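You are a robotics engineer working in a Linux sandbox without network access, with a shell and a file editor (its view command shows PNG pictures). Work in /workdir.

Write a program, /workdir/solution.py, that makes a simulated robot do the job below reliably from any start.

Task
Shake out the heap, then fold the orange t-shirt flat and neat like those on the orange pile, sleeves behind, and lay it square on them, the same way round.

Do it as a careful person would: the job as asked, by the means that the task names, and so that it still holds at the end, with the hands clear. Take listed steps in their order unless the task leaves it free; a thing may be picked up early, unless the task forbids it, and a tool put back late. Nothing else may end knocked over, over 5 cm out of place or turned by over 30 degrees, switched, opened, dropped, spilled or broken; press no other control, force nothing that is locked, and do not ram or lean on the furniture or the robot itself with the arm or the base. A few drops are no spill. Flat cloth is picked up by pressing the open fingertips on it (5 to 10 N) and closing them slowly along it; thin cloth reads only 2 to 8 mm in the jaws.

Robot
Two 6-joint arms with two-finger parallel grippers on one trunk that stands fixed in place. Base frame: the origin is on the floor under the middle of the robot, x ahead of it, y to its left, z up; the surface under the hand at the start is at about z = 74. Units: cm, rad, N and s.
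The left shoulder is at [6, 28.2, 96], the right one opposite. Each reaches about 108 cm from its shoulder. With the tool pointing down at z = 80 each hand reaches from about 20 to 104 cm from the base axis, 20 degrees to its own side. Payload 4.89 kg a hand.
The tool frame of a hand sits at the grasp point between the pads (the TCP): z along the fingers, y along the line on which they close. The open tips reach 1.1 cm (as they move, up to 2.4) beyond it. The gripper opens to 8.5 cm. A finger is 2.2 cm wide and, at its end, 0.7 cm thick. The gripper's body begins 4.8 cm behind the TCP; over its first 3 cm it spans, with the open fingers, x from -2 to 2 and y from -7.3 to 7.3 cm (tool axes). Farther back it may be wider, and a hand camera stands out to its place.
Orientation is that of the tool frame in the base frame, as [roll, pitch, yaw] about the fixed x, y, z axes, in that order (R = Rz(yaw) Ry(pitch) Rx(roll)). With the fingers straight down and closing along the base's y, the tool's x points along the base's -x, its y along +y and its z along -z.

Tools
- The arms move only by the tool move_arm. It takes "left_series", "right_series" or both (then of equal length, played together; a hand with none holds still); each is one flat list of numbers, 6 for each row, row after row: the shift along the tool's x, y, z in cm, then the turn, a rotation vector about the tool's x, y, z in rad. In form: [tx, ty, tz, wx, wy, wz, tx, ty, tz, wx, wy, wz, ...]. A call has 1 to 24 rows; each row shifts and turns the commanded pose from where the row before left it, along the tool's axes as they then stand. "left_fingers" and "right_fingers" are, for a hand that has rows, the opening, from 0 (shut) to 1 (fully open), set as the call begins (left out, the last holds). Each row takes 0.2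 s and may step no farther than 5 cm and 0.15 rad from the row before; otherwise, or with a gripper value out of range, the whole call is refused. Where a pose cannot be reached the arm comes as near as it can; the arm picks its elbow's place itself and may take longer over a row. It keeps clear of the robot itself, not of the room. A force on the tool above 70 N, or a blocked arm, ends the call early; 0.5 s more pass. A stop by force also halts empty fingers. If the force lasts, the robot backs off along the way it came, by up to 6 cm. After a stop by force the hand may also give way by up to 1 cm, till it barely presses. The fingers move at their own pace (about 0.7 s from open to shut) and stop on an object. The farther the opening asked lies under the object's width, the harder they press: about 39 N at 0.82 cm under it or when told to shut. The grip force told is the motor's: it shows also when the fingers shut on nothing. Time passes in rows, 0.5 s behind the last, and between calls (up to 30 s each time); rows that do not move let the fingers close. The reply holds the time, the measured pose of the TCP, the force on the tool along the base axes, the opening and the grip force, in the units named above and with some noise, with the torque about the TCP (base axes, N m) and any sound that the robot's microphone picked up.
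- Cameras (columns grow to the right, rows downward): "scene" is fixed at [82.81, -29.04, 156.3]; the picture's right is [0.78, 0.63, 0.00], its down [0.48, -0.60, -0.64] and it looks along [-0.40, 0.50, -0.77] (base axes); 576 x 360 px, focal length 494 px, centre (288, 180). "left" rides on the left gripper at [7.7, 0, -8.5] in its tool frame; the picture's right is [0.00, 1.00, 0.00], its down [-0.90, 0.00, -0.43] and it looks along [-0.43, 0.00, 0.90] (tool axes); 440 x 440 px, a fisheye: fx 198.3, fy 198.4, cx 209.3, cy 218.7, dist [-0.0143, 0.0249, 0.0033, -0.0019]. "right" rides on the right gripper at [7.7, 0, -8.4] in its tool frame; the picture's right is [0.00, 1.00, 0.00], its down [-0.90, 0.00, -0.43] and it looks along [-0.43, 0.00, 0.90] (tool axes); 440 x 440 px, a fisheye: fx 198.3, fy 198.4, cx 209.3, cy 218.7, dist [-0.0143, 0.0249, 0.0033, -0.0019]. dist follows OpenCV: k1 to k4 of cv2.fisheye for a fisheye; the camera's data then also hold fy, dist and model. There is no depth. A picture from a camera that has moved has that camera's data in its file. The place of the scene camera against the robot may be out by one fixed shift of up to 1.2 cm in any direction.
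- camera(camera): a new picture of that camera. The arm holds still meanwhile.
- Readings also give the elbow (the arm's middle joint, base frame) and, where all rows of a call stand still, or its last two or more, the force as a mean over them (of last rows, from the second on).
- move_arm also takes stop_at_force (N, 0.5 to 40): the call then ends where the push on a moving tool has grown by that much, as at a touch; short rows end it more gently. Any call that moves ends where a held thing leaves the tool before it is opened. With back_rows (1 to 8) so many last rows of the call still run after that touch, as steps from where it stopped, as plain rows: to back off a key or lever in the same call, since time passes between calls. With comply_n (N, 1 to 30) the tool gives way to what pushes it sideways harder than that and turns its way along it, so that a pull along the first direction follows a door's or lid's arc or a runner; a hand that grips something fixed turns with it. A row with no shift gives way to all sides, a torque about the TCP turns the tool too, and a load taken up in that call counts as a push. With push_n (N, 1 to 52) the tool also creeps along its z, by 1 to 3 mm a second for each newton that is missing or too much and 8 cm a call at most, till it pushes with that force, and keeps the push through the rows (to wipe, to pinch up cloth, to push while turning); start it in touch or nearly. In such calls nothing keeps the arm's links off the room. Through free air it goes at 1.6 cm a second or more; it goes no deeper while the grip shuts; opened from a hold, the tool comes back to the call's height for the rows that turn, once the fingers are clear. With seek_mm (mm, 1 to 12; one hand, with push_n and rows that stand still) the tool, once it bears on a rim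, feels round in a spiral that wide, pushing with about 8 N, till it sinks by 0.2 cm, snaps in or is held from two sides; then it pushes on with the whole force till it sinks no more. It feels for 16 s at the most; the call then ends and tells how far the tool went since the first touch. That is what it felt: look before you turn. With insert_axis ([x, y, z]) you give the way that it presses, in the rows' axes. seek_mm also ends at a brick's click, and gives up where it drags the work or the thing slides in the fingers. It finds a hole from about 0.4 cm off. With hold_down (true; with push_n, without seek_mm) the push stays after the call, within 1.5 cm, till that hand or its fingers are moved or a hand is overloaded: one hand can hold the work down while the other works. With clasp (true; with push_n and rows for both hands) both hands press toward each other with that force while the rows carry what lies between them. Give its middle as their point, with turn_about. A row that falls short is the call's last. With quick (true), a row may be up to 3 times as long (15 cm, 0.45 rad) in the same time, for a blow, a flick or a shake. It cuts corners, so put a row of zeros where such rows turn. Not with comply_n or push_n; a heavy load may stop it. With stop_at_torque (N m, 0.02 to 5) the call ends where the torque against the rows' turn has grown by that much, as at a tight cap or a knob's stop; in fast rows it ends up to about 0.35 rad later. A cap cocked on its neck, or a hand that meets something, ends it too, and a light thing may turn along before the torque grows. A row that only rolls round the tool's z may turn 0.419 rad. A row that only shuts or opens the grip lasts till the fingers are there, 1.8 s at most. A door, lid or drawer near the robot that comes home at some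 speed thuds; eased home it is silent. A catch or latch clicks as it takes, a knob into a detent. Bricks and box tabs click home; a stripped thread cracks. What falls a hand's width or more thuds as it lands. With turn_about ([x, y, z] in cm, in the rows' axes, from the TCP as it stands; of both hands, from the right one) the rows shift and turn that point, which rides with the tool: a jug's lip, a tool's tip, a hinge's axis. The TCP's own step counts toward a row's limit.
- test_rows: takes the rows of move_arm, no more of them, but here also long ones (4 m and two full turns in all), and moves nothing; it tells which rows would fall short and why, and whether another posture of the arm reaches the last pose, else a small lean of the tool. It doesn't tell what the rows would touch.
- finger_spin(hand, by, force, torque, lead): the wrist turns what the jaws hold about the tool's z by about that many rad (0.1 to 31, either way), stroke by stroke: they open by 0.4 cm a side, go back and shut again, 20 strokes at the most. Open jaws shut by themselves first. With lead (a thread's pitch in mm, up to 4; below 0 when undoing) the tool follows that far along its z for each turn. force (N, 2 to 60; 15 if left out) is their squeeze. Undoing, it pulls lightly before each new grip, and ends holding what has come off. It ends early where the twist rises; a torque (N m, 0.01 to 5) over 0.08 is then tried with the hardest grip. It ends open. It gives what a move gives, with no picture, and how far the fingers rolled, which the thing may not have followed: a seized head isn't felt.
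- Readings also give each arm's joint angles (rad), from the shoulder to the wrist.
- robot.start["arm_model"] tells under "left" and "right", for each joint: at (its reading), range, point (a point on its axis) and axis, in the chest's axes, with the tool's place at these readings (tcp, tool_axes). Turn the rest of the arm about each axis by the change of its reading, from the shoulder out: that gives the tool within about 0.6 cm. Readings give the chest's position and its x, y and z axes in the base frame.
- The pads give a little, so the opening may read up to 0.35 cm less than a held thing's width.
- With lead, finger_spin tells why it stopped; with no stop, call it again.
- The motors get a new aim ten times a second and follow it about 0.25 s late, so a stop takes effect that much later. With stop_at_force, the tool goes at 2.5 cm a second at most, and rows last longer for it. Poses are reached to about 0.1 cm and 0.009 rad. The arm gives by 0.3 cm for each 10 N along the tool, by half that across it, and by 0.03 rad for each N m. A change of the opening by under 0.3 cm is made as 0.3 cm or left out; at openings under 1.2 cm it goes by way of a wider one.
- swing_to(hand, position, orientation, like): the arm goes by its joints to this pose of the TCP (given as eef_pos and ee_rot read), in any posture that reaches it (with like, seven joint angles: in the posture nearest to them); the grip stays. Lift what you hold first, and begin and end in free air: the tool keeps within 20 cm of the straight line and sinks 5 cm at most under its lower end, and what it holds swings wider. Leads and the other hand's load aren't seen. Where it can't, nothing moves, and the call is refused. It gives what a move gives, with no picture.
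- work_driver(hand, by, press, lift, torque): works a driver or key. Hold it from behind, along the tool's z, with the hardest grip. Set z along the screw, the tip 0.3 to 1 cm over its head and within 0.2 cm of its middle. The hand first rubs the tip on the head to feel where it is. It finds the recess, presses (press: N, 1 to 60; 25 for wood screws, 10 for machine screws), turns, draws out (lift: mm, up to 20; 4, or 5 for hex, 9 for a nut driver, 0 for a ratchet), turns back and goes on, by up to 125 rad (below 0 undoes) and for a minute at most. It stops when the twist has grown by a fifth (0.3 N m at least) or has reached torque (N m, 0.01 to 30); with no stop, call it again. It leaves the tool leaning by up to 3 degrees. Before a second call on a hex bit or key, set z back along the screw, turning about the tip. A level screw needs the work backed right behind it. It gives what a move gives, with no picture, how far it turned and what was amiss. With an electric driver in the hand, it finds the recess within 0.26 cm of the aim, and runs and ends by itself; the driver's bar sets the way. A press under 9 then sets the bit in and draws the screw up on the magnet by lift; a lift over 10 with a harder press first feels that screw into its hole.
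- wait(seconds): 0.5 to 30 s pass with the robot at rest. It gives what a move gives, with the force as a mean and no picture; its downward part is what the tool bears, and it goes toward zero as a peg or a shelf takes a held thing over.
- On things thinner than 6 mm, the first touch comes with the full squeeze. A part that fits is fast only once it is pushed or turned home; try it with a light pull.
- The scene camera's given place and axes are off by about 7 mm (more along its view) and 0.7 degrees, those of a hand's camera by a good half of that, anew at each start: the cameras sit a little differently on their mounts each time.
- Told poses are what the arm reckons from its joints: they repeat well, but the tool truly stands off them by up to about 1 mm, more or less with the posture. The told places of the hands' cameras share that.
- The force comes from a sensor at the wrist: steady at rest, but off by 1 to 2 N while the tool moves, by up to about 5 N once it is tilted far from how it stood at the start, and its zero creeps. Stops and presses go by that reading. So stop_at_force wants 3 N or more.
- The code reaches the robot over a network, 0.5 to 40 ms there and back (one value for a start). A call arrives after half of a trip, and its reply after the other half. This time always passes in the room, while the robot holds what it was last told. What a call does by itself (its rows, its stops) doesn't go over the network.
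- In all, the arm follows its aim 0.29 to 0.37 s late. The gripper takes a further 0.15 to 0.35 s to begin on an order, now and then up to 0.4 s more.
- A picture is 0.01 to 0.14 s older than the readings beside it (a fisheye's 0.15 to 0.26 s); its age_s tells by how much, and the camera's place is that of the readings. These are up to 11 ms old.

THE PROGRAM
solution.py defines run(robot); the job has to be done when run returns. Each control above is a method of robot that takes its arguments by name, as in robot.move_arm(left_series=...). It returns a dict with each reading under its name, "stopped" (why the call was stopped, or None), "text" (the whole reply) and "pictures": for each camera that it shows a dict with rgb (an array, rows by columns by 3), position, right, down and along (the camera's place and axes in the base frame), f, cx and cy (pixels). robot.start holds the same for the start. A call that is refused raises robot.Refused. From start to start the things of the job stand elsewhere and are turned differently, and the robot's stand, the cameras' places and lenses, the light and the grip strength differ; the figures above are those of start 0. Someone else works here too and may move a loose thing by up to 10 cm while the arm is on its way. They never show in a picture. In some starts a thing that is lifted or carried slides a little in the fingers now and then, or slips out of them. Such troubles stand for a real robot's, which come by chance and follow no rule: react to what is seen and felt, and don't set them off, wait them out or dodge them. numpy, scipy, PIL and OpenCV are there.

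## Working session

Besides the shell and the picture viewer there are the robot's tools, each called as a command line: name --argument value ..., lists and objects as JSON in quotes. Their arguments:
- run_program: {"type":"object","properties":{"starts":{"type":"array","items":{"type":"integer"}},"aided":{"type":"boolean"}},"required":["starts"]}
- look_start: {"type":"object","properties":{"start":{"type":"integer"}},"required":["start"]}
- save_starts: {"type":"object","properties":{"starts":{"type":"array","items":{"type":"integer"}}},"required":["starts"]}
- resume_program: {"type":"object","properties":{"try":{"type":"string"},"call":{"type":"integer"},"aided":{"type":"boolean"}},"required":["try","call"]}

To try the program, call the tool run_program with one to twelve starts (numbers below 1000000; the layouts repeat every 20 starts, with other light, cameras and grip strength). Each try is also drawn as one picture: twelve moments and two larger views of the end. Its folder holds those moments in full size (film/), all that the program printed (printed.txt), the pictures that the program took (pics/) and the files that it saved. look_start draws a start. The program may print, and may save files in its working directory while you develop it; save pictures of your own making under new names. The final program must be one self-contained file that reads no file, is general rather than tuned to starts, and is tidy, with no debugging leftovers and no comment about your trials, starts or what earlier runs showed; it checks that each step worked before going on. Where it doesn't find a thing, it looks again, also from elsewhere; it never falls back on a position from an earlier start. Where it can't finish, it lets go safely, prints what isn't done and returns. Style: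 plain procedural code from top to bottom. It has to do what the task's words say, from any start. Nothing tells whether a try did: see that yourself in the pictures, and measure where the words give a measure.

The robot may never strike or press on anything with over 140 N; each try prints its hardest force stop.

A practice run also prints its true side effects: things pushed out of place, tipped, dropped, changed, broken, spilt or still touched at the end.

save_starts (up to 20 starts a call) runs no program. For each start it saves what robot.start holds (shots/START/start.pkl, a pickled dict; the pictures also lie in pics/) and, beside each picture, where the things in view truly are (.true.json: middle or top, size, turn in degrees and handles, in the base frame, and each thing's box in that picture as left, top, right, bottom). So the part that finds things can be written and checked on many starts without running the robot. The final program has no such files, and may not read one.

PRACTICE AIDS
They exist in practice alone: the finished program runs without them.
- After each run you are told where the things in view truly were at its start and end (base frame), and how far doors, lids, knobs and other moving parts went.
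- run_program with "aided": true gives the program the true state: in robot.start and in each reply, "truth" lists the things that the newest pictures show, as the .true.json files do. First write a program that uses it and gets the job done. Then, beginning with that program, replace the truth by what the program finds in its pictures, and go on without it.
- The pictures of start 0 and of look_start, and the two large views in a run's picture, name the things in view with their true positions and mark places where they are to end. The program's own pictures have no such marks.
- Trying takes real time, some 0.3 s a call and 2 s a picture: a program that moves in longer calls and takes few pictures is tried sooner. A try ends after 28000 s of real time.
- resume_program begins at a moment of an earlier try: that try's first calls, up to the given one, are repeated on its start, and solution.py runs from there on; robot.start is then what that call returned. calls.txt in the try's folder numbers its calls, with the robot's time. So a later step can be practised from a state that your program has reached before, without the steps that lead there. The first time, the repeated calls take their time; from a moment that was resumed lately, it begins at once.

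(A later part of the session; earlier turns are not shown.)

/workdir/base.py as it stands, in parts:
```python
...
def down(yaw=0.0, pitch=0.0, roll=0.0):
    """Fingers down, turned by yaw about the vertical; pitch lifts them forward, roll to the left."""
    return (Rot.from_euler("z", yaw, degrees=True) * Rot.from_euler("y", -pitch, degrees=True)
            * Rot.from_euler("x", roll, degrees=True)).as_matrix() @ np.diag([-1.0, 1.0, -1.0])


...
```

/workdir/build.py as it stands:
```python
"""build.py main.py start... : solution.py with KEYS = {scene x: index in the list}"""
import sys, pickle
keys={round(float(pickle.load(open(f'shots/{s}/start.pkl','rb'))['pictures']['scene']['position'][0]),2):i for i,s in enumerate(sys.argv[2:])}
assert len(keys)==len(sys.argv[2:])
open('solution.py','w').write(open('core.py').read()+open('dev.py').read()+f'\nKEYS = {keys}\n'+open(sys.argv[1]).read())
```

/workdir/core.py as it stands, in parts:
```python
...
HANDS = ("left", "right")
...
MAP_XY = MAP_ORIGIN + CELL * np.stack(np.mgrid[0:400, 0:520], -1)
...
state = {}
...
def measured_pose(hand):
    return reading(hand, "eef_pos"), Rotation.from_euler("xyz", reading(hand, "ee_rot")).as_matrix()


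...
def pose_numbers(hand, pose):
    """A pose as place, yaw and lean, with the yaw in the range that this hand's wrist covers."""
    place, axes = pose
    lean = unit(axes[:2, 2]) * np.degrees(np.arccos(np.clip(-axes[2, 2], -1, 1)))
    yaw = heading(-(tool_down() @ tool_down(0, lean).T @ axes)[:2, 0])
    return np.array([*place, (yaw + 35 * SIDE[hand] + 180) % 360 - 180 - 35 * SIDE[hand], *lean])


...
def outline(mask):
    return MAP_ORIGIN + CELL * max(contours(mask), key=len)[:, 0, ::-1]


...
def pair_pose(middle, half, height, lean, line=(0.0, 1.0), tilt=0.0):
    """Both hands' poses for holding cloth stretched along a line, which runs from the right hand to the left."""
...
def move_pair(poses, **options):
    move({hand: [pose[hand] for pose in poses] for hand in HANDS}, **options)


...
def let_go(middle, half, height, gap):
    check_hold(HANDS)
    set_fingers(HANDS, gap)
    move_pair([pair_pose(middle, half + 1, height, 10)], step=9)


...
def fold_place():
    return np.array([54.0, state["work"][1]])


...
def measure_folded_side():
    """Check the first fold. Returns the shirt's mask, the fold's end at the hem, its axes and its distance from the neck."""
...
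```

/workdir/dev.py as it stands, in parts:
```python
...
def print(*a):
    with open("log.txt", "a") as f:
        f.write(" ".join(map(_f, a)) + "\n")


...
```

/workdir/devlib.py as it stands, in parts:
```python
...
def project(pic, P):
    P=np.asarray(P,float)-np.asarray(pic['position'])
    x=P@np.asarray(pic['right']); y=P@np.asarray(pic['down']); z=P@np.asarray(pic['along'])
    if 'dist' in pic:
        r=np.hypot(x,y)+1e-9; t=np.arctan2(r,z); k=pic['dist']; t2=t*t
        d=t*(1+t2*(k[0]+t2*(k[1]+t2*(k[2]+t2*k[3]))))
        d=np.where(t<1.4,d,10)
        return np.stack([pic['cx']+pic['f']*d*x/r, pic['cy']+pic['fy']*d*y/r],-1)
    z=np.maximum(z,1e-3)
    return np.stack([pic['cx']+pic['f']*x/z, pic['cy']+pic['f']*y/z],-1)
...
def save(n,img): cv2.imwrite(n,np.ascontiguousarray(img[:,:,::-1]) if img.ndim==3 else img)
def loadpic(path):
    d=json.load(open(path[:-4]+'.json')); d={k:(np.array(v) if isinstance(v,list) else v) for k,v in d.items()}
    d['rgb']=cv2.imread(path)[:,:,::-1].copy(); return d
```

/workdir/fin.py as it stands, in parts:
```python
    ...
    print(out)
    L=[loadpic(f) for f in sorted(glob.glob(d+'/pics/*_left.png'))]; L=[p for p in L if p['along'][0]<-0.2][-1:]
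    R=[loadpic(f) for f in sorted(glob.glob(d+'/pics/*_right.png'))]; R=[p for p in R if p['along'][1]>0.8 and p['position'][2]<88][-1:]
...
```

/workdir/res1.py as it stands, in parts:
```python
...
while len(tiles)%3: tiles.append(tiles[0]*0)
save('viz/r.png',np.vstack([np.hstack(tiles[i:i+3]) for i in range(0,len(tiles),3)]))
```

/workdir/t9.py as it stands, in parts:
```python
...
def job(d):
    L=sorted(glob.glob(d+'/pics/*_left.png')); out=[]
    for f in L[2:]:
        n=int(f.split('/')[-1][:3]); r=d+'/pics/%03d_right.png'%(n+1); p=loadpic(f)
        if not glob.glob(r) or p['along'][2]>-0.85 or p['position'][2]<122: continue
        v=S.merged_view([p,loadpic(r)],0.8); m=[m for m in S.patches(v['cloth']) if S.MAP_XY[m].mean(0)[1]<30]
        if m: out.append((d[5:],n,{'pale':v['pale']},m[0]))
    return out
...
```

run_program --starts '[44,45,47,49,50,52,53,55,57,54,41,43]' --aided true

```text
start 44: the program ran to its end; ended at 291 s after 167 calls; force stops 0; side effects: none; picture: runs/032_start44/film.png
truly, at the start (base frame, cm): orange t-shirt middle [59.1, -4.5, 77.6], its own corners (two of the hem, then the upper outer ends) [[65.2, -4.3, 74.4], [59.5, -4.8, 74.3], [55.8, 4.8, 74.3], [63.5, -11.6, 74.3]], the middle of its top edge [50.8, -3.1, 74.2], 19% lying open; clamp board middle [63.5, -38.5, 76.9], turned -90.0 degrees; yellow napkin middle [62.4, 40.8, 76.1], its own corners [[58.3, 46.2, 74.0], [54.5, 34.9, 75.0], [60.0, 33.0, 74.1], [74.3, 51.1, 74.1]], 26% lying open; round blue block middle [60.0, -58.5, 74.8], turned 90.0 degrees
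truly, at the end (base frame, cm): orange t-shirt middle [86.9, 38.8, 79.6], its own corners (two of the hem, then the upper outer ends) [[97.1, 40.0, 78.8], [94.9, 34.6, 79.2], [87.0, 40.5, 79.2], [90.5, 33.5, 80.3]], the middle of its top edge [98.5, 37.7, 79.1], 27% lying open; yellow napkin middle [62.4, 40.8, 76.1], its own corners [[58.3, 46.2, 74.0], [54.5, 34.8, 75.0], [60.0, 33.0, 74.1], [74.3, 51.1, 74.1]], 26% lying open; folded orange t-shirt middle [88.6, 39.2, 77.1], turned -93.0 degrees; folded orange t-shirt middle [89.6, 39.2, 75.0], turned -96.0 degrees; cream bead middle [67.0, 77.0, 74.9], turned 90.0 degrees; cream bead middle [62.0, 77.0, 74.9], turned 90.0 degrees

start 45: the program ran to its end; ended at 291 s after 166 calls; force stops 0; side effects: none; picture: runs/032_start45/film.png
truly, at the start (base frame, cm): orange t-shirt middle [54.1, -9.5, 77.6], its own corners (two of the hem, then the upper outer ends) [[60.3, -9.2, 74.4], [54.5, -9.8, 74.3], [50.8, -0.2, 74.3], [58.5, -16.5, 74.3]], the middle of its top edge [45.8, -8.1, 74.2], 19% lying open; clamp board middle [58.5, -43.5, 76.9], turned -90.0 degrees; blue clamp bar middle [74.7, -43.5, 74.7], turned -90.0 degrees; yellow napkin middle [57.4, 35.8, 76.1], its own corners [[53.3, 41.2, 74.0], [49.5, 29.9, 75.0], [55.0, 28.0, 74.1], [69.3, 46.1, 74.1]], 26% lying open; black knob nut middle [63.0, -62.7, 74.8], turned 90.0 degrees; black knob nut middle [69.5, -62.7, 74.8], turned 90.0 degrees; shallow wooden tray middle [91.1, -44.8, 76.2], turned -86.0 degrees; round blue block middle [55.0, -63.5, 74.8], turned 90.0 degrees
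truly, at the end (base frame, cm): orange t-shirt middle [82.3, 35.9, 79.6], its own corners (two of the hem, then the upper outer ends) [[91.3, 39.5, 78.9], [91.5, 34.4, 79.3], [83.3, 39.4, 79.1], [87.7, 31.6, 80.1]], the middle of its top edge [94.0, 37.0, 78.3], 27% lying open; yellow napkin middle [57.4, 35.8, 76.1], its own corners [[53.3, 41.2, 74.0], [49.5, 29.9, 75.0], [55.0, 28.0, 74.1], [69.3, 46.1, 74.1]], 26% lying open; folded orange t-shirt middle [84.0, 36.2, 77.1], turned -81.0 degrees; folded orange t-shirt middle [85.1, 37.3, 75.0], turned -83.0 degrees; cream bead middle [62.0, 72.0, 74.9], turned 90.0 degrees; cream bead middle [57.0, 72.0, 74.9], turned 90.0 degrees

start 47: the program ran to its end; ended at 238 s after 139 calls; force stops 0; side effects: none; picture: runs/032_start47/film.png
truly, at the start (base frame, cm): orange t-shirt middle [59.1, 0.5, 77.6], its own corners (two of the hem, then the upper outer ends) [[65.2, 0.7, 74.4], [59.5, 0.2, 74.3], [55.8, 9.8, 74.3], [63.5, -6.6, 74.3]], the middle of its top edge [50.8, 1.9, 74.2], 19% lying open; clamp board middle [63.5, -33.5, 76.9], turned -90.0 degrees; blue clamp bar middle [79.7, -33.5, 74.7], turned -90.0 degrees; black knob nut middle [68.0, -52.7, 74.8], turned 90.0 degrees; round blue block middle [60.0, -53.5, 74.8], turned 90.0 degrees; black knob nut middle [74.5, -52.7, 74.8], turned 90.0 degrees; yellow napkin middle [62.4, 45.8, 76.1], its own corners [[58.3, 51.2, 74.0], [54.5, 39.9, 75.0], [60.0, 38.0, 74.1], [74.3, 56.1, 74.1]], 26% lying open; shallow wooden tray middle [95.6, -33.7, 76.2], turned -87.0 degrees
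truly, at the end (base frame, cm): orange t-shirt middle [90.0, 43.6, 79.7], its own corners (two of the hem, then the upper outer ends) [[99.6, 46.1, 78.7], [98.6, 42.0, 79.5], [89.8, 45.7, 79.6], [94.0, 39.1, 80.5]], the middle of its top edge [100.6, 43.8, 78.3], 26% lying open; yellow napkin middle [62.4, 45.8, 76.1], its own corners [[58.3, 51.2, 74.0], [54.5, 39.9, 75.0], [60.0, 38.0, 74.1], [74.3, 56.1, 74.1]], 26% lying open; folded orange t-shirt middle [91.7, 44.3, 77.1], turned -85.0 degrees; folded orange t-shirt middle [92.9, 45.1, 75.0], turned -88.0 degrees; cream bead middle [67.0, 82.0, 74.9], turned 90.0 degrees; cream bead middle [62.0, 82.0, 74.9], turned 90.0 degrees

start 49: the program ran to its end; ended at 354 s after 200 calls; force stops 0; side effects: none; picture: runs/032_start49/film.png
truly, at the start (base frame, cm): orange t-shirt middle [64.8, 1.5, 77.6], its own corners (two of the hem, then the upper outer ends) [[58.8, 1.3, 74.4], [64.5, 1.9, 74.3], [68.2, -7.8, 74.3], [60.5, 8.6, 74.3]], the middle of its top edge [73.2, 0.1, 74.4], 19% lying open; clamp board middle [68.5, -33.5, 76.9], turned -90.0 degrees; blue clamp bar middle [84.7, -33.5, 74.7], turned -90.0 degrees; black knob nut middle [73.0, -52.7, 74.8], turned 90.0 degrees; round blue block middle [65.0, -53.5, 74.8], turned 90.0 degrees; black knob nut middle [79.5, -52.7, 74.8], turned 90.0 degrees; shallow wooden tray middle [99.4, -36.3, 76.2], turned -92.0 degrees; yellow napkin middle [67.4, 45.8, 76.1], its own corners [[63.3, 51.2, 74.0], [59.5, 39.9, 75.0], [65.0, 38.0, 74.1], [79.3, 56.1, 74.1]], 26% lying open
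truly, at the end (base frame, cm): orange t-shirt middle [74.8, 6.2, 75.1], its own corners (two of the hem, then the upper outer ends) [[84.5, -15.0, 78.3], [77.9, 0.2, 74.4], [86.5, 24.2, 75.8], [55.2, -4.3, 74.5]], the middle of its top edge [62.7, 20.4, 74.6], 62% lying open

start 50: the program ran to its end; ended at 264 s after 153 calls; force stops 0; side effects: none; picture: runs/032_start50/film.png
truly, at the start (base frame, cm): orange t-shirt middle [54.1, 0.5, 77.6], its own corners (two of the hem, then the upper outer ends) [[60.2, 0.7, 74.4], [54.5, 0.2, 74.3], [50.8, 9.8, 74.3], [58.5, -6.6, 74.3]], the middle of its top edge [45.8, 1.9, 74.2], 19% lying open; clamp board middle [58.5, -33.5, 76.9], turned -90.0 degrees; blue clamp bar middle [74.7, -33.5, 74.7], turned -90.0 degrees; yellow napkin middle [57.4, 45.8, 76.1], its own corners [[53.3, 51.2, 74.0], [49.5, 39.9, 75.0], [55.0, 38.0, 74.1], [69.3, 56.1, 74.1]], 26% lying open; black knob nut middle [63.0, -52.7, 74.8], turned 90.0 degrees; round blue block middle [55.0, -53.5, 74.8], turned 90.0 degrees; black knob nut middle [69.5, -52.7, 74.8], turned 90.0 degrees
truly, at the end (base frame, cm): orange t-shirt middle [83.5, 46.9, 79.7], its own corners (two of the hem, then the upper outer ends) [[94.5, 47.1, 79.9], [91.1, 42.8, 80.0], [81.9, 47.7, 79.3], [86.5, 41.6, 79.9]], the middle of its top edge [93.8, 45.7, 78.3], 27% lying open; yellow napkin middle [57.4, 45.9, 76.0], its own corners [[53.3, 51.2, 74.1], [49.5, 39.8, 75.0], [55.0, 38.0, 74.1], [69.3, 56.1, 74.1]], 26% lying open; folded orange t-shirt middle [84.8, 47.0, 77.1], turned -98.0 degrees; folded orange t-shirt middle [85.8, 46.7, 75.0], turned -100.0 degrees; cream bead middle [62.0, 82.0, 74.9], turned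 90.0 degrees; cream bead middle [57.0, 82.0, 74.9], turned 90.0 degrees; cream bead middle [52.0, 82.0, 74.9], turned 90.0 degrees

start 52: the program ran to its end; ended at 213 s after 123 calls; force stops 0; side effects: none; picture: runs/032_start52/film.png
truly, at the start (base frame, cm): orange t-shirt middle [59.8, 6.5, 77.6], its own corners (two of the hem, then the upper outer ends) [[53.8, 6.3, 74.4], [59.5, 6.8, 74.3], [63.2, -2.8, 74.3], [55.5, 13.6, 74.3]], the middle of its top edge [68.2, 5.1, 74.4], 19% lying open; clamp board middle [63.5, -28.5, 76.9], turned -90.0 degrees; yellow napkin middle [62.4, 50.8, 76.1], its own corners [[58.3, 56.2, 74.0], [54.5, 44.9, 75.0], [60.0, 43.0, 74.1], [74.3, 61.1, 74.1]], 26% lying open; blue clamp bar middle [79.7, -28.5, 74.7], turned -90.0 degrees; round blue block middle [60.0, -48.5, 74.8], turned 90.0 degrees
truly, at the end (base frame, cm): orange t-shirt middle [85.9, 47.8, 79.7], its own corners (two of the hem, then the upper outer ends) [[96.3, 48.5, 78.8], [93.9, 44.3, 78.3], [84.1, 48.3, 79.7], [89.7, 45.0, 80.1]], the middle of its top edge [97.0, 46.0, 80.7], 26% lying open; yellow napkin middle [62.4, 50.8, 76.1], its own corners [[58.3, 56.2, 74.0], [54.5, 44.9, 75.0], [60.0, 43.0, 74.1], [74.3, 61.1, 74.1]], 26% lying open; folded orange t-shirt middle [87.9, 48.3, 77.1], turned -86.0 degrees; folded orange t-shirt middle [89.1, 48.9, 75.0], turned -89.0 degrees

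start 53: the program ran to its end; ended at 240 s after 140 calls; force stops 0; side effects: none; picture: runs/032_start53/film.png
truly, at the start (base frame, cm): orange t-shirt middle [54.1, 0.5, 77.6], its own corners (two of the hem, then the upper outer ends) [[60.2, 0.7, 74.4], [54.5, 0.2, 74.3], [50.8, 9.8, 74.3], [58.5, -6.6, 74.3]], the middle of its top edge [45.8, 1.9, 74.2], 19% lying open; blue clamp bar middle [74.7, -33.5, 74.7], turned -90.0 degrees; clamp board middle [58.5, -33.5, 76.9], turned -90.0 degrees; shallow wooden tray middle [89.5, -36.6, 76.2], turned -92.0 degrees; yellow napkin middle [57.4, 45.8, 76.1], its own corners [[53.3, 51.2, 74.0], [49.5, 39.9, 75.0], [55.0, 38.0, 74.1], [69.3, 56.1, 74.1]], 26% lying open; black knob nut middle [69.5, -52.7, 74.8], turned 90.0 degrees; black knob nut middle [63.0, -52.7, 74.8], turned 90.0 degrees; round blue block middle [55.0, -53.5, 74.8], turned 90.0 degrees; folded orange t-shirt middle [84.5, 46.9, 77.1], turned -82.0 degrees
truly, at the end (base frame, cm): orange t-shirt middle [83.1, 46.6, 79.6], its own corners (two of the hem, then the upper outer ends) [[91.0, 47.9, 78.9], [92.0, 45.0, 79.0], [84.4, 50.5, 79.6], [87.5, 42.9, 80.2]], the middle of its top edge [95.0, 47.8, 79.0], 27% lying open; yellow napkin middle [57.4, 45.8, 76.1], its own corners [[53.3, 51.2, 74.0], [49.5, 39.9, 75.0], [55.0, 38.0, 74.1], [69.3, 56.1, 74.1]], 26% lying open; folded orange t-shirt middle [84.5, 46.9, 77.1], turned -82.0 degrees; folded orange t-shirt middle [85.6, 47.9, 75.0], turned -85.0 degrees; cream bead middle [62.0, 82.0, 74.9], turned 90.0 degrees; cream bead middle [57.0, 82.0, 74.9], turned 90.0 degrees; cream bead middle [52.0, 82.0, 74.9], turned 90.0 degrees

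start 55: the program ran to its end; ended at 277 s after 153 calls; force stops 0; side effects: none; picture: runs/032_start55/film.png
truly, at the start (base frame, cm): orange t-shirt middle [54.1, 5.5, 77.6], its own corners (two of the hem, then the upper outer ends) [[60.2, 5.7, 74.4], [54.5, 5.2, 74.3], [50.8, 14.8, 74.3], [58.5, -1.6, 74.3]], the middle of its top edge [45.8, 6.9, 74.2], 19% lying open; clamp board middle [58.5, -28.5, 76.9], turned -90.0 degrees; blue clamp bar middle [74.7, -28.5, 74.7], turned -90.0 degrees; yellow napkin middle [57.4, 50.8, 76.1], its own corners [[53.3, 56.2, 74.0], [49.5, 44.9, 75.0], [55.0, 43.0, 74.1], [69.3, 61.1, 74.1]], 26% lying open
truly, at the end (base frame, cm): orange t-shirt middle [81.5, 47.2, 79.7], its own corners (two of the hem, then the upper outer ends) [[90.8, 49.3, 79.0], [91.2, 45.2, 80.6], [81.3, 50.3, 79.7], [85.7, 42.5, 79.9]], the middle of its top edge [92.8, 46.7, 78.9], 25% lying open; yellow napkin middle [57.4, 50.8, 76.1], its own corners [[53.3, 56.2, 74.0], [49.5, 44.9, 75.0], [55.0, 43.0, 74.1], [69.3, 61.1, 74.1]], 26% lying open; folded orange t-shirt middle [83.8, 47.8, 77.1], turned -85.0 degrees; folded orange t-shirt middle [85.0, 48.5, 75.0], turned -88.0 degrees; blue clamp bar middle [74.7, -28.5, 74.7], turned -90.0 degrees

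start 57: the program ran to its end; ended at 233 s after 139 calls; force stops 0; side effects: none; picture: runs/032_start57/film.png
truly, at the start (base frame, cm): orange t-shirt middle [54.1, 0.5, 77.6], its own corners (two of the hem, then the upper outer ends) [[60.2, 0.7, 74.4], [54.5, 0.2, 74.3], [50.8, 9.8, 74.3], [58.5, -6.6, 74.3]], the middle of its top edge [45.8, 1.9, 74.2], 19% lying open; clamp board middle [58.5, -33.5, 76.9], turned -90.0 degrees; yellow napkin middle [57.4, 45.8, 76.1], its own corners [[53.3, 51.2, 74.0], [49.5, 39.9, 75.0], [55.0, 38.0, 74.1], [69.3, 56.1, 74.1]], 26% lying open; blue clamp bar middle [74.7, -33.5, 74.7], turned -90.0 degrees
truly, at the end (base frame, cm): orange t-shirt middle [85.0, 45.8, 79.7], its own corners (two of the hem, then the upper outer ends) [[93.6, 46.6, 79.4], [94.1, 42.7, 80.5], [84.0, 47.2, 79.6], [89.2, 40.7, 79.7]], the middle of its top edge [96.6, 45.7, 78.2], 27% lying open; yellow napkin middle [57.4, 45.8, 76.1], its own corners [[53.3, 51.2, 74.0], [49.5, 39.9, 75.0], [55.0, 38.0, 74.1], [69.3, 56.1, 74.1]], 26% lying open; folded orange t-shirt middle [85.4, 45.4, 77.1], turned -87.0 degrees; folded orange t-shirt middle [86.5, 46.0, 75.0], turned -90.0 degrees; cream bead middle [62.0, 82.0, 74.9], turned 90.0 degrees; cream bead middle [57.0, 82.0, 74.9], turned 90.0 degrees

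start 54: the program ran to its end; ended at 217 s after 124 calls; force stops 0; side effects: none; picture: runs/032_start54/film.png
truly, at the start (base frame, cm): orange t-shirt middle [59.8, -8.5, 77.6], its own corners (two of the hem, then the upper outer ends) [[53.8, -8.7, 74.4], [59.5, -8.1, 74.3], [63.3, -17.8, 74.3], [55.5, -1.4, 74.3]], the middle of its top edge [68.2, -9.9, 74.4], 19% lying open; clamp board middle [63.5, -43.5, 76.9], turned -90.0 degrees; blue clamp bar middle [79.7, -43.5, 74.7], turned -90.0 degrees; yellow napkin middle [62.4, 35.8, 76.1], its own corners [[58.3, 41.2, 74.0], [54.5, 29.9, 75.0], [60.0, 28.0, 74.1], [74.3, 46.1, 74.1]], 26% lying open; round blue block middle [60.0, -63.5, 74.8], turned 90.0 degrees; black knob nut middle [68.0, -62.7, 74.8], turned 90.0 degrees
truly, at the end (base frame, cm): orange t-shirt middle [88.4, 37.1, 79.7], its own corners (two of the hem, then the upper outer ends) [[98.2, 36.1, 78.8], [95.6, 30.8, 79.0], [87.5, 37.0, 80.7], [90.4, 32.7, 80.0]], the middle of its top edge [99.9, 34.9, 81.4], 26% lying open; yellow napkin middle [62.4, 35.8, 76.1], its own corners [[58.3, 41.2, 74.0], [54.5, 29.9, 75.0], [60.0, 28.0, 74.1], [74.3, 46.1, 74.1]], 26% lying open; folded orange t-shirt middle [89.5, 36.9, 77.1], turned -102.0 degrees; folded orange t-shirt middle [90.5, 36.7, 75.0], turned -105.0 degrees; cream bead middle [67.0, 72.0, 74.9], turned 90.0 degrees; cream bead middle [62.0, 72.0, 74.9], turned 90.0 degrees; cream bead middle [57.0, 72.0, 74.9], turned 90.0 degrees; corner post middle [45.0, 72.6, 80.8], turned -90.0 degrees; cream bead middle [52.0, 72.0, 74.9], turned 90.0 degrees

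start 41: the program ran to its end; ended at 391 s after 221 calls; force stops 0; side effects: none; picture: runs/032_start41/film.png
truly, at the start (base frame, cm): orange t-shirt middle [59.8, -8.5, 77.6], its own corners (two of the hem, then the upper outer ends) [[53.8, -8.7, 74.4], [59.5, -8.1, 74.3], [63.3, -17.8, 74.3], [55.5, -1.4, 74.3]], the middle of its top edge [68.2, -9.9, 74.4], 19% lying open; clamp board middle [63.5, -43.5, 76.9], turned -90.0 degrees; yellow napkin middle [62.4, 35.8, 76.1], its own corners [[58.3, 41.2, 74.0], [54.5, 29.9, 75.0], [60.0, 28.0, 74.1], [74.3, 46.1, 74.1]], 26% lying open; blue clamp bar middle [79.7, -43.5, 74.7], turned -90.0 degrees; round blue block middle [60.0, -63.5, 74.8], turned 90.0 degrees; black knob nut middle [68.0, -62.7, 74.8], turned 90.0 degrees
truly, at the end (base frame, cm): orange t-shirt middle [88.5, 32.0, 79.6], its own corners (two of the hem, then the upper outer ends) [[96.7, 34.2, 78.5], [97.1, 30.5, 78.4], [89.7, 34.8, 80.1], [94.0, 27.5, 80.4]], the middle of its top edge [100.9, 31.6, 78.3], 27% lying open; yellow napkin middle [62.3, 35.9, 76.0], its own corners [[58.3, 41.2, 74.0], [54.5, 29.9, 75.0], [60.0, 28.0, 74.1], [74.3, 46.1, 74.1]], 26% lying open; folded orange t-shirt middle [89.7, 33.8, 77.1], turned -78.0 degrees; folded orange t-shirt middle [90.8, 35.0, 75.0], turned -81.0 degrees; blue clamp bar middle [80.3, -42.8, 74.7], turned -90.0 degrees

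start 43: the program ran to its end; ended at 368 s after 211 calls; force stops 0; side effects: none; picture: runs/032_start43/film.png
truly, at the start (base frame, cm): orange t-shirt middle [59.1, 5.5, 77.6], its own corners (two of the hem, then the upper outer ends) [[65.2, 5.7, 74.4], [59.5, 5.2, 74.3], [55.8, 14.8, 74.3], [63.5, -1.6, 74.3]], the middle of its top edge [50.8, 6.9, 74.2], 19% lying open; yellow napkin middle [62.4, 50.8, 76.1], its own corners [[58.3, 56.2, 74.0], [54.5, 44.9, 75.0], [60.0, 43.0, 74.1], [74.3, 61.1, 74.1]], 26% lying open; clamp board middle [63.5, -28.5, 76.9], turned -90.0 degrees
truly, at the end (base frame, cm): orange t-shirt middle [89.1, 49.5, 79.6], its own corners (two of the hem, then the upper outer ends) [[98.0, 53.0, 78.4], [97.4, 47.5, 78.9], [87.2, 49.7, 79.9], [94.6, 46.7, 80.1]], the middle of its top edge [101.4, 49.7, 79.4], 28% lying open; yellow napkin middle [62.4, 50.8, 76.1], its own corners [[58.3, 56.2, 74.0], [54.5, 44.9, 75.0], [60.0, 43.0, 74.1], [74.3, 61.1, 74.1]], 26% lying open; folded orange t-shirt middle [90.5, 49.3, 77.1], turned -81.0 degrees; folded orange t-shirt middle [91.6, 50.4, 75.0], turned -83.0 degrees; cream bead middle [67.0, 87.0, 74.9], turned 90.0 degrees; cream bead middle [62.0, 87.0, 74.9], turned 90.0 degrees; cream bead middle [57.0, 87.0, 74.9], turned 90.0 degrees
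```

```bash
cd /workdir; python3 summ.py runs/032_start* | cut -c1-600; python3 fin.py runs/032_start*; for d in runs/032_start*; do echo ${d: -2} $(grep "take_packet t=" $d/log.txt | grep -o "gap 0[.0-9]*") $(grep "^press_on" $d/log.txt | cut -c13-) $(grep "^find_work" $d/log.txt | cut -c19-); done
```

```text
032_start41 GRIP_DEPTH:3.5 c H+ H+ 0.07 n(0.01,-0.27|0.13) 0.23 n(-0.02,9.50|0.23) S1  s!! 20.70 [30.47 29.17] <<the second side does not lie spread out.>>
     c . draw_in fetch c c H+ c H+ 0.16 n(-0.19,-0.99|0.16) 0.29 n(0.16,9.67|0.19) S1  s 23.96 [30.13 32.96] S2 [42.75 19.25] 0.20 PK 21.48 9.36 . ON 6.60 [2.34 0.33] [-11.43 -11.50] [13.11 9.33] The shirt lies folded on the pile.
032_start43 GRIP_DEPTH:4.0 c H- c! . draw_in fetch c c c H+ H+ 0.12 n(-1.67,-0.04|0.29) c H+ 0.10 n(-1.29,1.18|0.17) 0.14 n(-0.53,9.61|0.26) S1  s 22.94 [29.11 31.67] S2 [19.87 42.43] 0.20 PK 21.84 9.75 . . ON 7.00 [1.78 1.66] [-11.75 -9.71] [13.53 10.90] The shirt lies folded on the pile.
032_start44 GRIP_DEPTH:3.5 c H- c c H+ c H+ 0.15 n(0.44,-0.57|0.14) 0.12 n(0.72,9.71|0.27) S1  s 24.50 [30.82 33.41] S2 [19.53 43.23] 0.21 PK 21.25 9.59 . . ON 6.80 [1.03 0.38] [-11.32 -9.94] [12.08 9.70] The shirt lies folded on the pile.
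032_start45 GRIP_DEPTH:4.0 c H- c! . draw_in fetch c H- c H+ 0.22 n(-0.14,-0.23|0.13) 0.10 n(0.72,9.03|0.19) S1  s 23.41 [31.19 33.91] S2 [18.52 43.26] 0.10 PK 21.19 9.15 . . ON 6.60 [1.23 0.12] [-11.84 -9.80] [11.71 9.35] The shirt lies folded on the pile.
032_start47 GRIP_DEPTH:3.5 c H- c H+ 0.10 n(0.09,-0.34|0.12) 0.15 n(0.53,9.38|0.25) S1  s 23.57 [30.78 32.41] S2 [43.25 19.50] 0.18 PK 20.92 9.48 . . ON 6.40 [1.14 1.05] [-11.49 -9.85] [11.72 10.01] The shirt lies folded on the pile.
032_start49 GRIP_DEPTH:4.0 c H+ H+ 0.08 n(-1.12,-0.77|0.19) 0.18 n(-0.06,8.66|0.18) S1  s!! 21.24 [30.42 29.80] <<the second side does not lie spread out.>>
     c . draw_in fetch c c c c c c . draw_in fetch c <<the shirt would not lie flat in time.>>
     Not done: the shirt is not shaken out, folded or laid on the pile.
032_start50 GRIP_DEPTH:3.5 c H+ H- c H+ 0.14 n(0.19,0.30|0.28) 0.14 n(1.15,9.65|0.16) S1  s 23.54 [30.24 32.26] S2 [43.52 20.48] 0.23 PK 21.21 9.94 . . ON 7.40 [1.11 1.16] [-11.36 -10.27] [13.97 10.29] The shirt lies folded on the pile.
032_start52 GRIP_DEPTH:4.0 c H+ H+ 0.17 n(-0.89,-0.52|0.16) 0.09 n(0.35,9.54|0.18) S1  s 21.65 [29.80 30.72] S2 [43.25 20.25] 0.16 PK 20.76 9.88 . . . . . ON!! 7.00 [0.31 2.02] <<the shirt does not lie square on the pile>>
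     The shirt lies folded on the pile.
032_start53 GRIP_DEPTH:3.5 c H- c H+ 0.11 n(0.26,-0.50|0.13) 0.12 n(0.80,8.76|0.18) S1  s 23.47 [32.14 33.31] S2 [43.50 19.50] 0.20 PK 21.75 9.33 . . ON 6.40 [1.92 0.82] [-11.28 -9.43] [11.75 9.70] The shirt lies folded on the pile.
032_start54 GRIP_DEPTH:4.0 c H+ H+ 0.14 n(-0.09,0.53|0.22) 0.07 n(0.57,9.66|0.20) S1  s 24.59 [30.17 30.81] S2 [43.50 20.75] 0.15 PK 21.01 10.12 . . ON 6.80 [1.27 1.59] [-10.98 -9.25] [13.39 10.61] The shirt lies folded on the pile.
032_start55 GRIP_DEPTH:4.0 c H+ H- c H+ 0.10 n(-0.75,-0.42|0.18) 0.13 n(0.83,9.59|0.21) S1  s 23.76 [30.71 33.04] S2 [43.75 18.75] 0.11 PK 21.12 9.18 . . ON 7.20 [0.44 0.10] [-11.51 -10.07] [11.72 9.17] The shirt lies folded on the pile.
032_start57 GRIP_DEPTH:3.5 c H- c H+ 0.11 n(0.12,-0.85|0.18) 0.14 n(1.01,8.58|0.25) S1  s 24.49 [30.45 32.03] S2 [43.25 19.50] 0.17 PK 21.56 9.85 . . ON 6.60 [2.29 1.69] [-10.81 -9.21] [13.76 9.97] The shirt lies folded on the pile.
start41  strip 3.2 pk 6.8 meas [-0.2 -0.7] | top 4.6 u -0.5 -0.4 v -0.1 -0.7 neck 10.5 -4.5
start43  strip 3.8 pk 5.2 meas [-0.8  0.4] | top 4.0 u 0.0 -2.2 v 1.1 0.9 neck 10.8 -1.3
start44  strip 3.7 pk 4.9 meas [-0.5 -0.4] | top 3.5 u 0.9 -1.7 v 0.2 -0.7 neck 10.0 -1.0
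start45  strip 3.1 pk 6.1 meas [-0.1 -0.1] | top 3.5 u 0.1 -1.3 v 0.7 -0.6 neck 10.0 -0.8
start47  strip 3.4 pk 5.0 meas [ 0.3 -0.5] | top 3.8 u 0.1 -0.4 v 1.0 -0.2 neck 8.8 -1.3
start50  strip 3.7 pk 4.4 meas [-0.2 -0.3] | top 3.9 u -0.1 0.0 v 1.1 0.0 neck 9.1 -0.0
start52  strip 3.5 pk 5.3 meas [-0.5 -0.2] | top 4.2 u -0.4 -0.7 v 1.5 0.8 neck 8.9 -2.9
start53  strip 3.2 pk 5.0 meas [ 0.  -0.1] | top 3.8 u 0.1 -0.2 v 2.1 -0.5 neck 10.5 -0.6
start54  strip 3.7 pk 5.4 meas [-0.1 -0. ] | top 4.4 u 1.2 -0.5 v 0.3 0.4 neck 10.6 0.2
start55  strip 3.4 pk 5.4 meas [-1.2 -0.3] | top 3.9 u -0.1 -1.0 v 0.6 -1.1 neck 8.9 -1.9
start57  strip 3.4 pk 4.8 meas [0.1 0.5] | top 3.8 u 1.5 1.6 v 1.4 0.2 neck 11.2 -0.3
41 gap 0.85 4.10 0.82 5.03 5.11 5.06 [58.00 -2.00]
43 gap 0.84 4.07 1.00 4.88 4.95 5.03 [58.00 14.00]
44 gap 0.67 4.09 1.29 5.03 5.00 5.00 [59.00 4.00]
45 gap 0.79 4.07 1.19 4.95 4.95 5.02 [56.00 -1.00]
47 gap 0.89 4.09 1.00 4.97 5.04 5.04 [58.00 8.00]
49 [60.00 9.00]
50 gap 0.92 4.13 1.13 4.90 4.92 5.00 [56.00 8.00]
52 gap 0.80 4.05 1.28 5.11 5.03 5.08 [57.00 12.00]
53 gap 0.88 4.09 1.16 5.06 5.03 5.19 [56.00 9.00]
54 gap 0.73 4.10 1.17 4.94 4.96 4.90 [60.00 -1.00]
55 gap 0.76 4.17 1.27 4.96 4.94 4.93 [54.00 13.00]
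57 gap 0.69 4.05 1.11 4.96 5.10 5.10 [57.00 9.00]
```

View /workdir/viz/z.png

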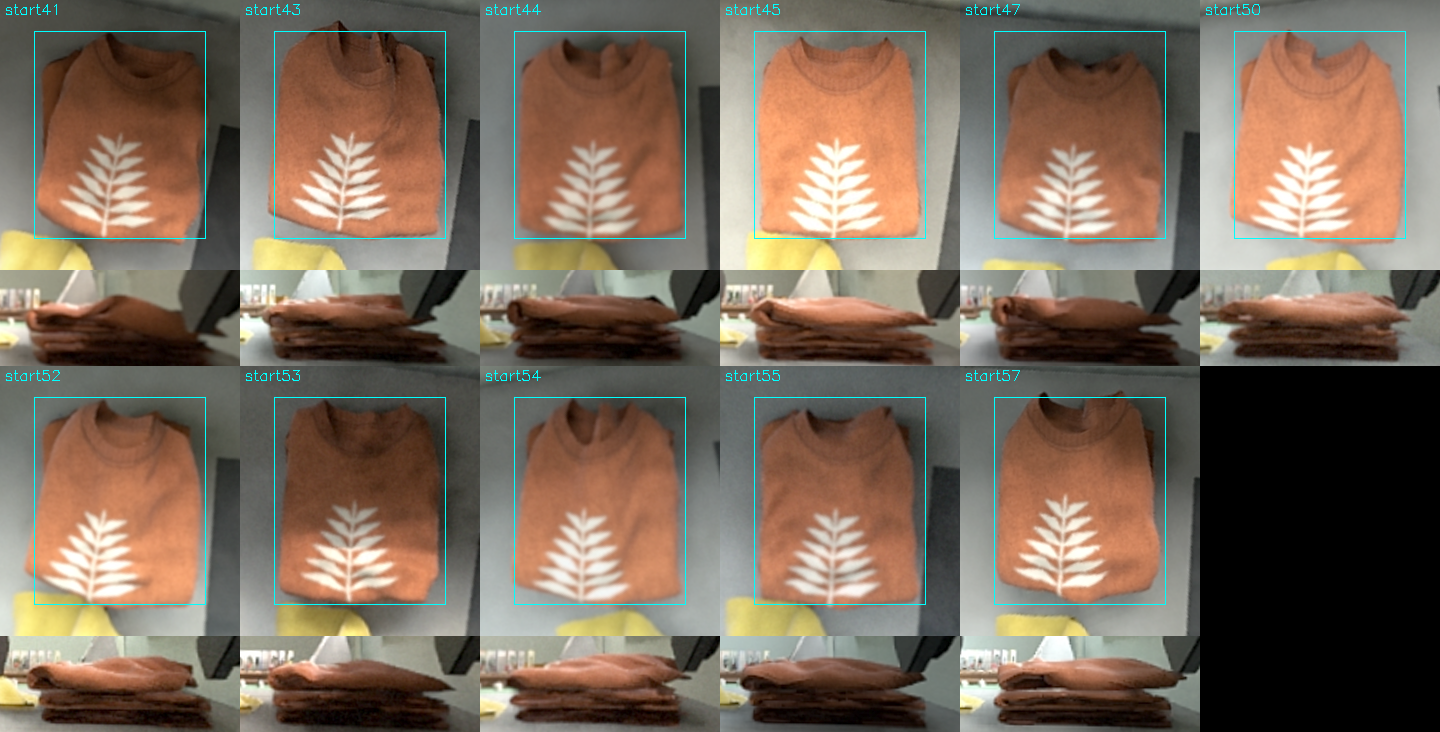

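```bash
cd /workdir; cat > res2.py <<'E'
"""per fold attempt: flat, first side, strip, packet"""
import sys,glob,cv2,numpy as np,core as C
from devlib import *
rows=[]
for d in sys.argv[1:]:
    fs=sorted(glob.glob(d+'/pics/*_left.png')); P=[loadpic(f) for f in fs]
    hs=[round(p['position'][2]-74-8.5) for p in P]; down=[abs(p['along'][0]-0.43)<0.02 for p in P]
    for i,h in enumerate(hs):
        if h==38 and down[i]:
            ims=[]
            for j,hh in zip(range(i-1,i+3),(42,38,36,32)):
                if j>=len(P) or abs(hs[j]-hh)>0.6 or not down[j] or (ims and ims[-1].max()==0): ims.append(np.zeros((200,{42:200,38:200,36:200,32:120}[hh],3),np.uint8)); continue
                n=int(fs[j].split('/')[-1][:3]); pics=[P[j],loadpic(glob.glob(d+'/pics/%03d_right.png'%(n+1))[0])]
                c=(P[j]['position']+pics[1]['position'])[:2]/2+{42:(0,0),38:(1,0),36:(0,0),32:(0,0)}[hh]
                w=120 if hh==32 else 200; g=0.26
                X,Y=np.meshgrid(c[0]-g*(np.arange(200)-100),c[1]-g*(np.arange(w)-w/2),indexing='ij'); im=0;k=1e-6
                for p in pics:
                    px,seen=C.project(p,np.dstack([X,Y,np.full(X.shape,75.5)])); wgt=seen*np.exp(-abs(Y-p['position'][1])/3); im=im+cv2.remap(p['rgb'],px,None,cv2.INTER_CUBIC)*wgt[...,None]; k=k+wgt
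                ims.append((255*np.clip(im/k[...,None]/255,0,1)**0.75).astype(np.uint8))
            im=np.hstack(ims); cv2.putText(im,d.split('start')[-1],(4,14),0,0.5,(0,255,255),1); rows.append(im)
if len(rows)%2: rows.append(rows[0]*0)
save('viz/r.png',np.vstack([np.hstack(rows[i:i+2]) for i in range(0,len(rows),2)]))
E
python3 res2.py runs/032_start*
```

```text
(no output)
```

View /workdir/viz/r.png

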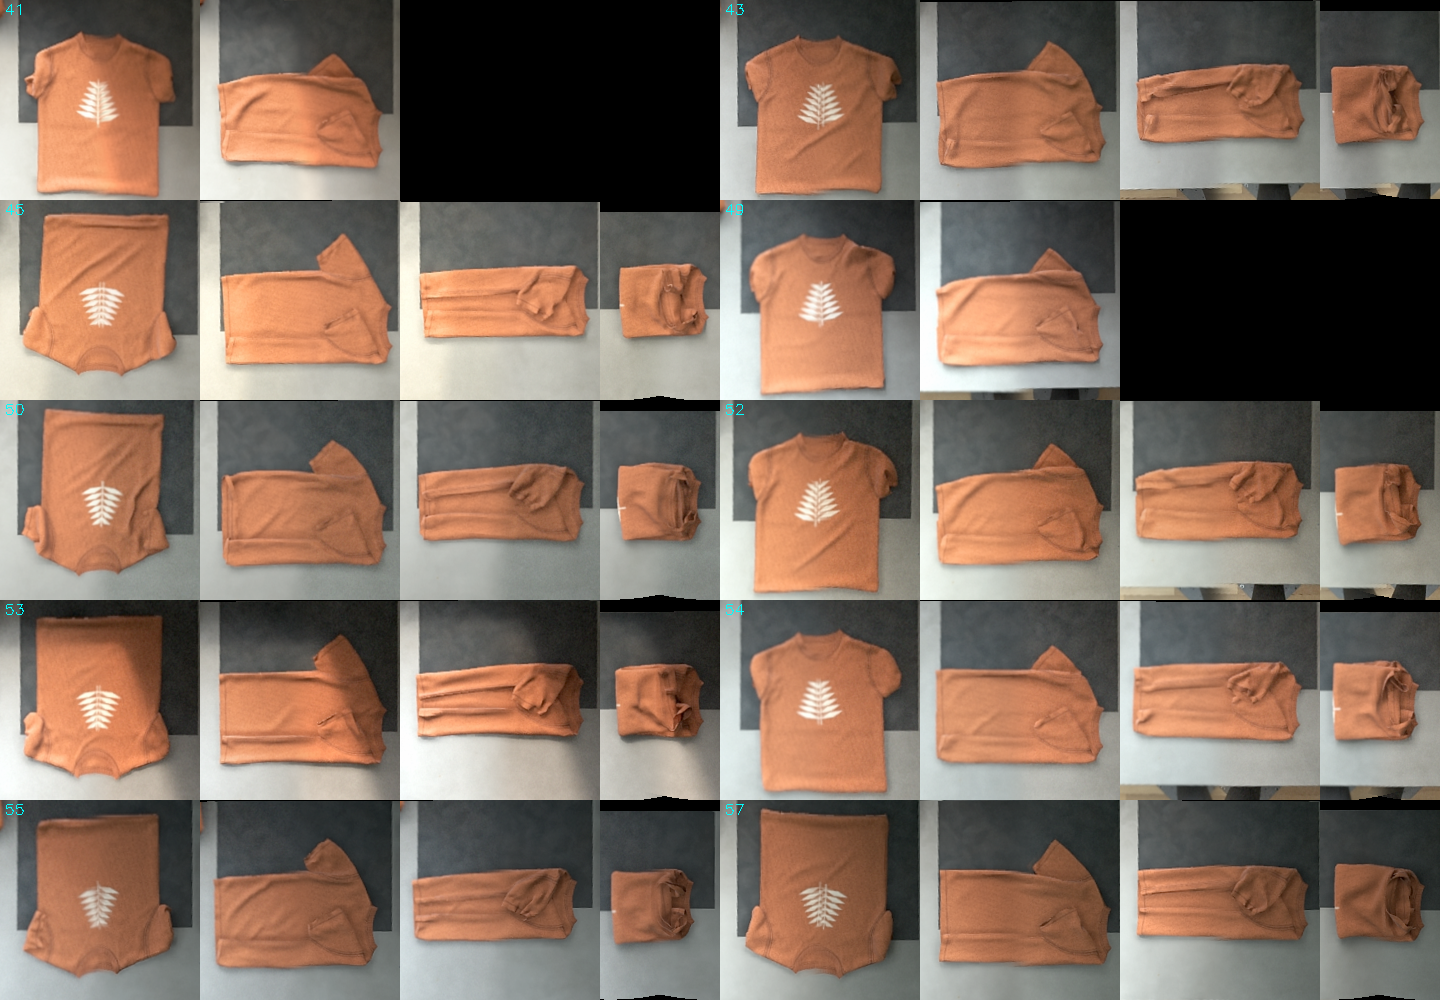

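```bash
cd /workdir && cat > t14.py <<'E'
import sys,re,numpy as np
out=[]
for d in sys.argv[1:]:
    L=open(d+'/log.txt').read().split('\n')
    for i,l in enumerate(L):
        if l.startswith('  check fold_second_side'):
            he=float(re.search(r'hem_edge=(\S+)',l)[1]); tip=float(re.search(r'tip=\[\S+ (\S+)\]',l)[1])
            def last(tag): return max(j for j in range(i) if L[j].startswith('  '+tag+' t='))
            p=L[last('pinch')]; pos=[np.array(eval(x)) for x in re.findall(r' [lr] (\[.*?\])',p)]; gaps=re.findall(r'gap (\S+)',p)
            far=pos[0][0]<pos[1][0]; s=''
            for tag in ('hang_up','shake'):
                j=last(tag); hp=np.mean([eval(x) for x in re.findall(r' [lr] (\[.*?\])',L[j])],0); c=np.array(eval(L[j+1].split(' neck')[0].strip()))-hp
                lo=c[:2][np.argmin(c[:2,2])]; sl=c[2:][np.argmin(c[2:,2])]
                s+=' | hem %5.1f %5.1f %5.1f sl %5.1f %5.1f %5.1f'%(*lo,*sl)
            out.append((far,he,'%s %-3s he %.1f tip %.1f gaps %s'%(d[5:8]+d.split('start')[-1].rjust(3),'far' if far else 'nr',he,tip,' '.join(gaps))+s))
for o in sorted(out): print(o[2])
E
python3 t14.py runs/028_start* runs/032_start*
```

```text
028 24 nr  he 21.0 tip 31.5 gaps 0.43 0.49 | hem  -2.8  16.6 -23.9 sl  -1.5  -8.8 -33.8 | hem   1.2  19.8 -24.0 sl  -6.7  -7.7 -32.7
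028 38 nr  he 22.4 tip 33.0 gaps 0.43 0.43 | hem  -4.2  17.8 -23.3 sl  -1.0  -9.0 -34.2 | hem  -2.4  18.0 -23.7 sl  -5.3  -8.5 -33.3
028 35 nr  he 22.6 tip 33.5 gaps 0.43 0.29 | hem  -4.9  20.2 -22.6 sl   0.0  -7.7 -35.1 | hem   0.6  22.0 -23.3 sl  -4.2  -7.3 -34.2
028 30 nr  he 23.1 tip 33.1 gaps 0.59 0.62 | hem  -3.6  20.3 -23.2 sl  -1.4  -9.7 -34.6 | hem  -0.9  21.1 -23.6 sl  -5.5  -8.5 -33.7
032 45 nr  he 23.4 tip 33.9 gaps 0.58 0.36 | hem  -3.4  20.4 -24.2 sl   0.2 -11.5 -35.5 | hem   0.1  20.4 -25.1 sl  -4.9 -11.5 -34.6
032 53 nr  he 23.5 tip 33.3 gaps 0.33 0.44 | hem  -3.2  20.4 -24.3 sl   1.3 -11.8 -34.8 | hem   0.7  20.8 -24.5 sl  -3.9 -10.9 -34.3
032 50 nr  he 23.5 tip 32.3 gaps 0.69 0.36 | hem  -1.7  20.8 -23.2 sl  -1.9 -10.1 -33.9 | hem   2.2  20.8 -23.1 sl  -6.2  -9.8 -33.4
032 47 nr  he 23.6 tip 32.4 gaps 0.65 0.41 | hem  -3.1  20.2 -24.5 sl  -1.9 -10.8 -34.8 | hem  -0.9  20.5 -25.0 sl  -5.9 -10.2 -33.9
032 55 nr  he 23.8 tip 33.0 gaps 0.58 0.40 | hem  -3.7  20.5 -24.1 sl  -3.1  -9.4 -34.0 | hem  -1.5  20.6 -24.7 sl  -6.6  -8.3 -33.1
028 37 nr  he 23.8 tip 32.9 gaps 0.51 0.48 | hem  -2.3  20.5 -23.8 sl  -0.5  -9.5 -34.5 | hem   1.0  21.9 -24.2 sl  -5.7  -9.1 -33.8
032 41 nr  he 24.0 tip 33.0 gaps 0.44 0.41 | hem  -4.4  20.1 -23.8 sl  -1.8  -9.7 -35.4 | hem  -3.0  21.0 -24.1 sl  -6.1  -9.5 -34.4
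028 33 nr  he 24.3 tip 33.4 gaps 0.64 0.35 | hem  -3.7  19.2 -25.0 sl  -0.5 -10.0 -35.2 | hem   0.1  20.9 -25.5 sl  -5.2  -9.7 -34.4
032 57 nr  he 24.5 tip 32.0 gaps 0.33 0.39 | hem  -3.7  20.2 -23.7 sl   0.3 -10.2 -34.0 | hem  -0.2  20.2 -24.2 sl   4.5  -9.5 -33.3
032 44 nr  he 24.5 tip 33.4 gaps 0.52 0.41 | hem  -4.3  19.7 -24.4 sl  -0.3 -11.2 -35.1 | hem  -1.7  20.5 -25.0 sl  -5.8 -11.1 -34.4
032 41 far he 20.7 tip 29.2 gaps 0.41 0.44 | hem  -2.8  21.3 -22.9 sl  -2.7 -10.2 -33.3 | hem  -1.1  21.6 -23.3 sl  -5.8  -9.1 -32.4
032 49 far he 21.2 tip 29.8 gaps 0.64 0.44 | hem  -1.7  20.5 -23.5 sl  -3.0 -10.7 -33.5 | hem   1.8  21.2 -23.6 sl  -5.9  -9.8 -32.9
032 52 far he 21.6 tip 30.7 gaps 0.46 0.34 | hem  -1.7  21.2 -23.5 sl  -3.0 -10.2 -33.7 | hem  -0.9  21.6 -23.8 sl  -6.5  -9.5 -33.0
028 29 far he 22.1 tip 32.1 gaps 0.53 0.48 | hem  -3.6  20.2 -23.3 sl  -1.6 -11.0 -33.5 | hem   2.2  21.0 -23.6 sl  -5.4 -10.1 -32.7
028 34 far he 22.3 tip 32.2 gaps 0.39 0.39 | hem   1.8  20.1 -24.4 sl  -3.4 -10.9 -34.9 | hem   3.0  20.8 -24.5 sl  -5.0  -9.6 -34.3
028 32 far he 22.7 tip 31.6 gaps 0.57 0.47 | hem  -1.6  19.1 -25.1 sl  -3.1 -11.7 -33.8 | hem   0.2  19.6 -25.1 sl  -6.3 -10.8 -33.2
028 27 far he 22.7 tip 32.9 gaps 0.45 0.45 | hem  -0.9  19.8 -23.2 sl  -1.0 -11.4 -34.4 | hem   0.2  20.4 -23.7 sl  -4.9 -10.0 -34.0
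032 43 far he 22.9 tip 31.7 gaps 0.55 0.65 | hem  -3.0  19.0 -24.4 sl  -2.8 -10.6 -34.6 | hem  -0.3  20.4 -24.4 sl  -5.9  -9.7 -33.6
028 20 far he 23.8 tip 31.6 gaps 0.39 0.44 | hem  -0.7  19.8 -25.0 sl  -3.7 -11.3 -33.8 | hem   0.7  19.9 -25.1 sl  -5.1 -10.2 -33.3
028 25 far he 23.9 tip 33.2 gaps 0.60 0.53 | hem  -0.6  20.2 -24.8 sl  -2.1 -12.0 -35.0 | hem  -0.6  20.3 -25.5 sl  -5.2 -11.6 -34.5
032 54 far he 24.6 tip 30.8 gaps 0.59 0.53 | hem  -1.3  20.4 -25.3 sl  -3.0 -11.8 -34.1 | hem  -1.5  20.7 -25.4 sl  -6.4  -9.2 -33.6
```

```bash
cd /workdir && for s in 49 41; do grep -E "shirt_in t=|  shake t=" runs/032_start$s/log.txt | head -7 | cut -c1-32 | tr '\n' ';'; echo; done; cat > m9.py <<'E'
def run(robot):
    state.update(robot=robot, reply=robot.start, lifts=0, grips=np.zeros((2, 2)))
    state["aim"] = {hand: measured_pose(hand) for hand in HANDS}
    mid = (state["aim"]["left"][0] + state["aim"]["right"][0]) / 2
    state["work"] = np.array([56.0, mid[1]]); state["by_pile"] = MAP_XY[..., 1] > mid[1] + 28
    half = (state["aim"]["left"][0][1] - state["aim"]["right"][0][1]) / 2 - 2.42 * 0.574
    state["grip_yaw"] = {hand: 180 * round(pose_numbers(hand, state["aim"][hand])[3] / 180) for hand in HANDS}
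    try:
        work = fold_place()
        move_pair([pair_pose(work + (x, 0), half, height, lean, tilt=tilt) for x, height, lean, tilt in PATH], step=3.5)
        let_go(work - (14.5, 0), half, 11, 3.5)
        mask, corner, axes, neck = measure_folded_side()
        local = (outline(mask) - corner) @ axes.T
        print("RESULT", np.percentile(local[local[:, 0] < 6, 1], 90), local[np.argmax(local @ (0.5, 1))], neck)
    except Exception:
        print("CRASH", _tb.format_exc()[-900:])
PATH = ((27, 38, 28, 0), (15, 25, 25, 0), (-9, 5, 15, 8), (-13, 1.2, 10, 12))
GRIP_DEPTH = 3.7
E
python3 build.py m9.py 49
```

```text
  shirt_in t=3.3 call 6 l [64.45;  shake t=27.2 call 20 l [54.13,;  shirt_in t=38.1 call 27 l [68.;  shake t=56.0 call 35 l [65.5, ;  shirt_in t=67.1 call 42 l [68.;  shake t=86.6 call 49 l [59.9, ;  shirt_in t=97.7 call 56 l [62.;
  shirt_in t=3.0 call 6 l [64.49;  shake t=25.0 call 19 l [51.99,;  shirt_in t=34.8 call 26 l [66.;  shake t=51.4 call 33 l [63.77,;  shirt_in t=62.6 call 40 l [66.;  shake t=81.5 call 47 l [59.59,;  shirt_in t=91.4 call 54 l [62.;
```

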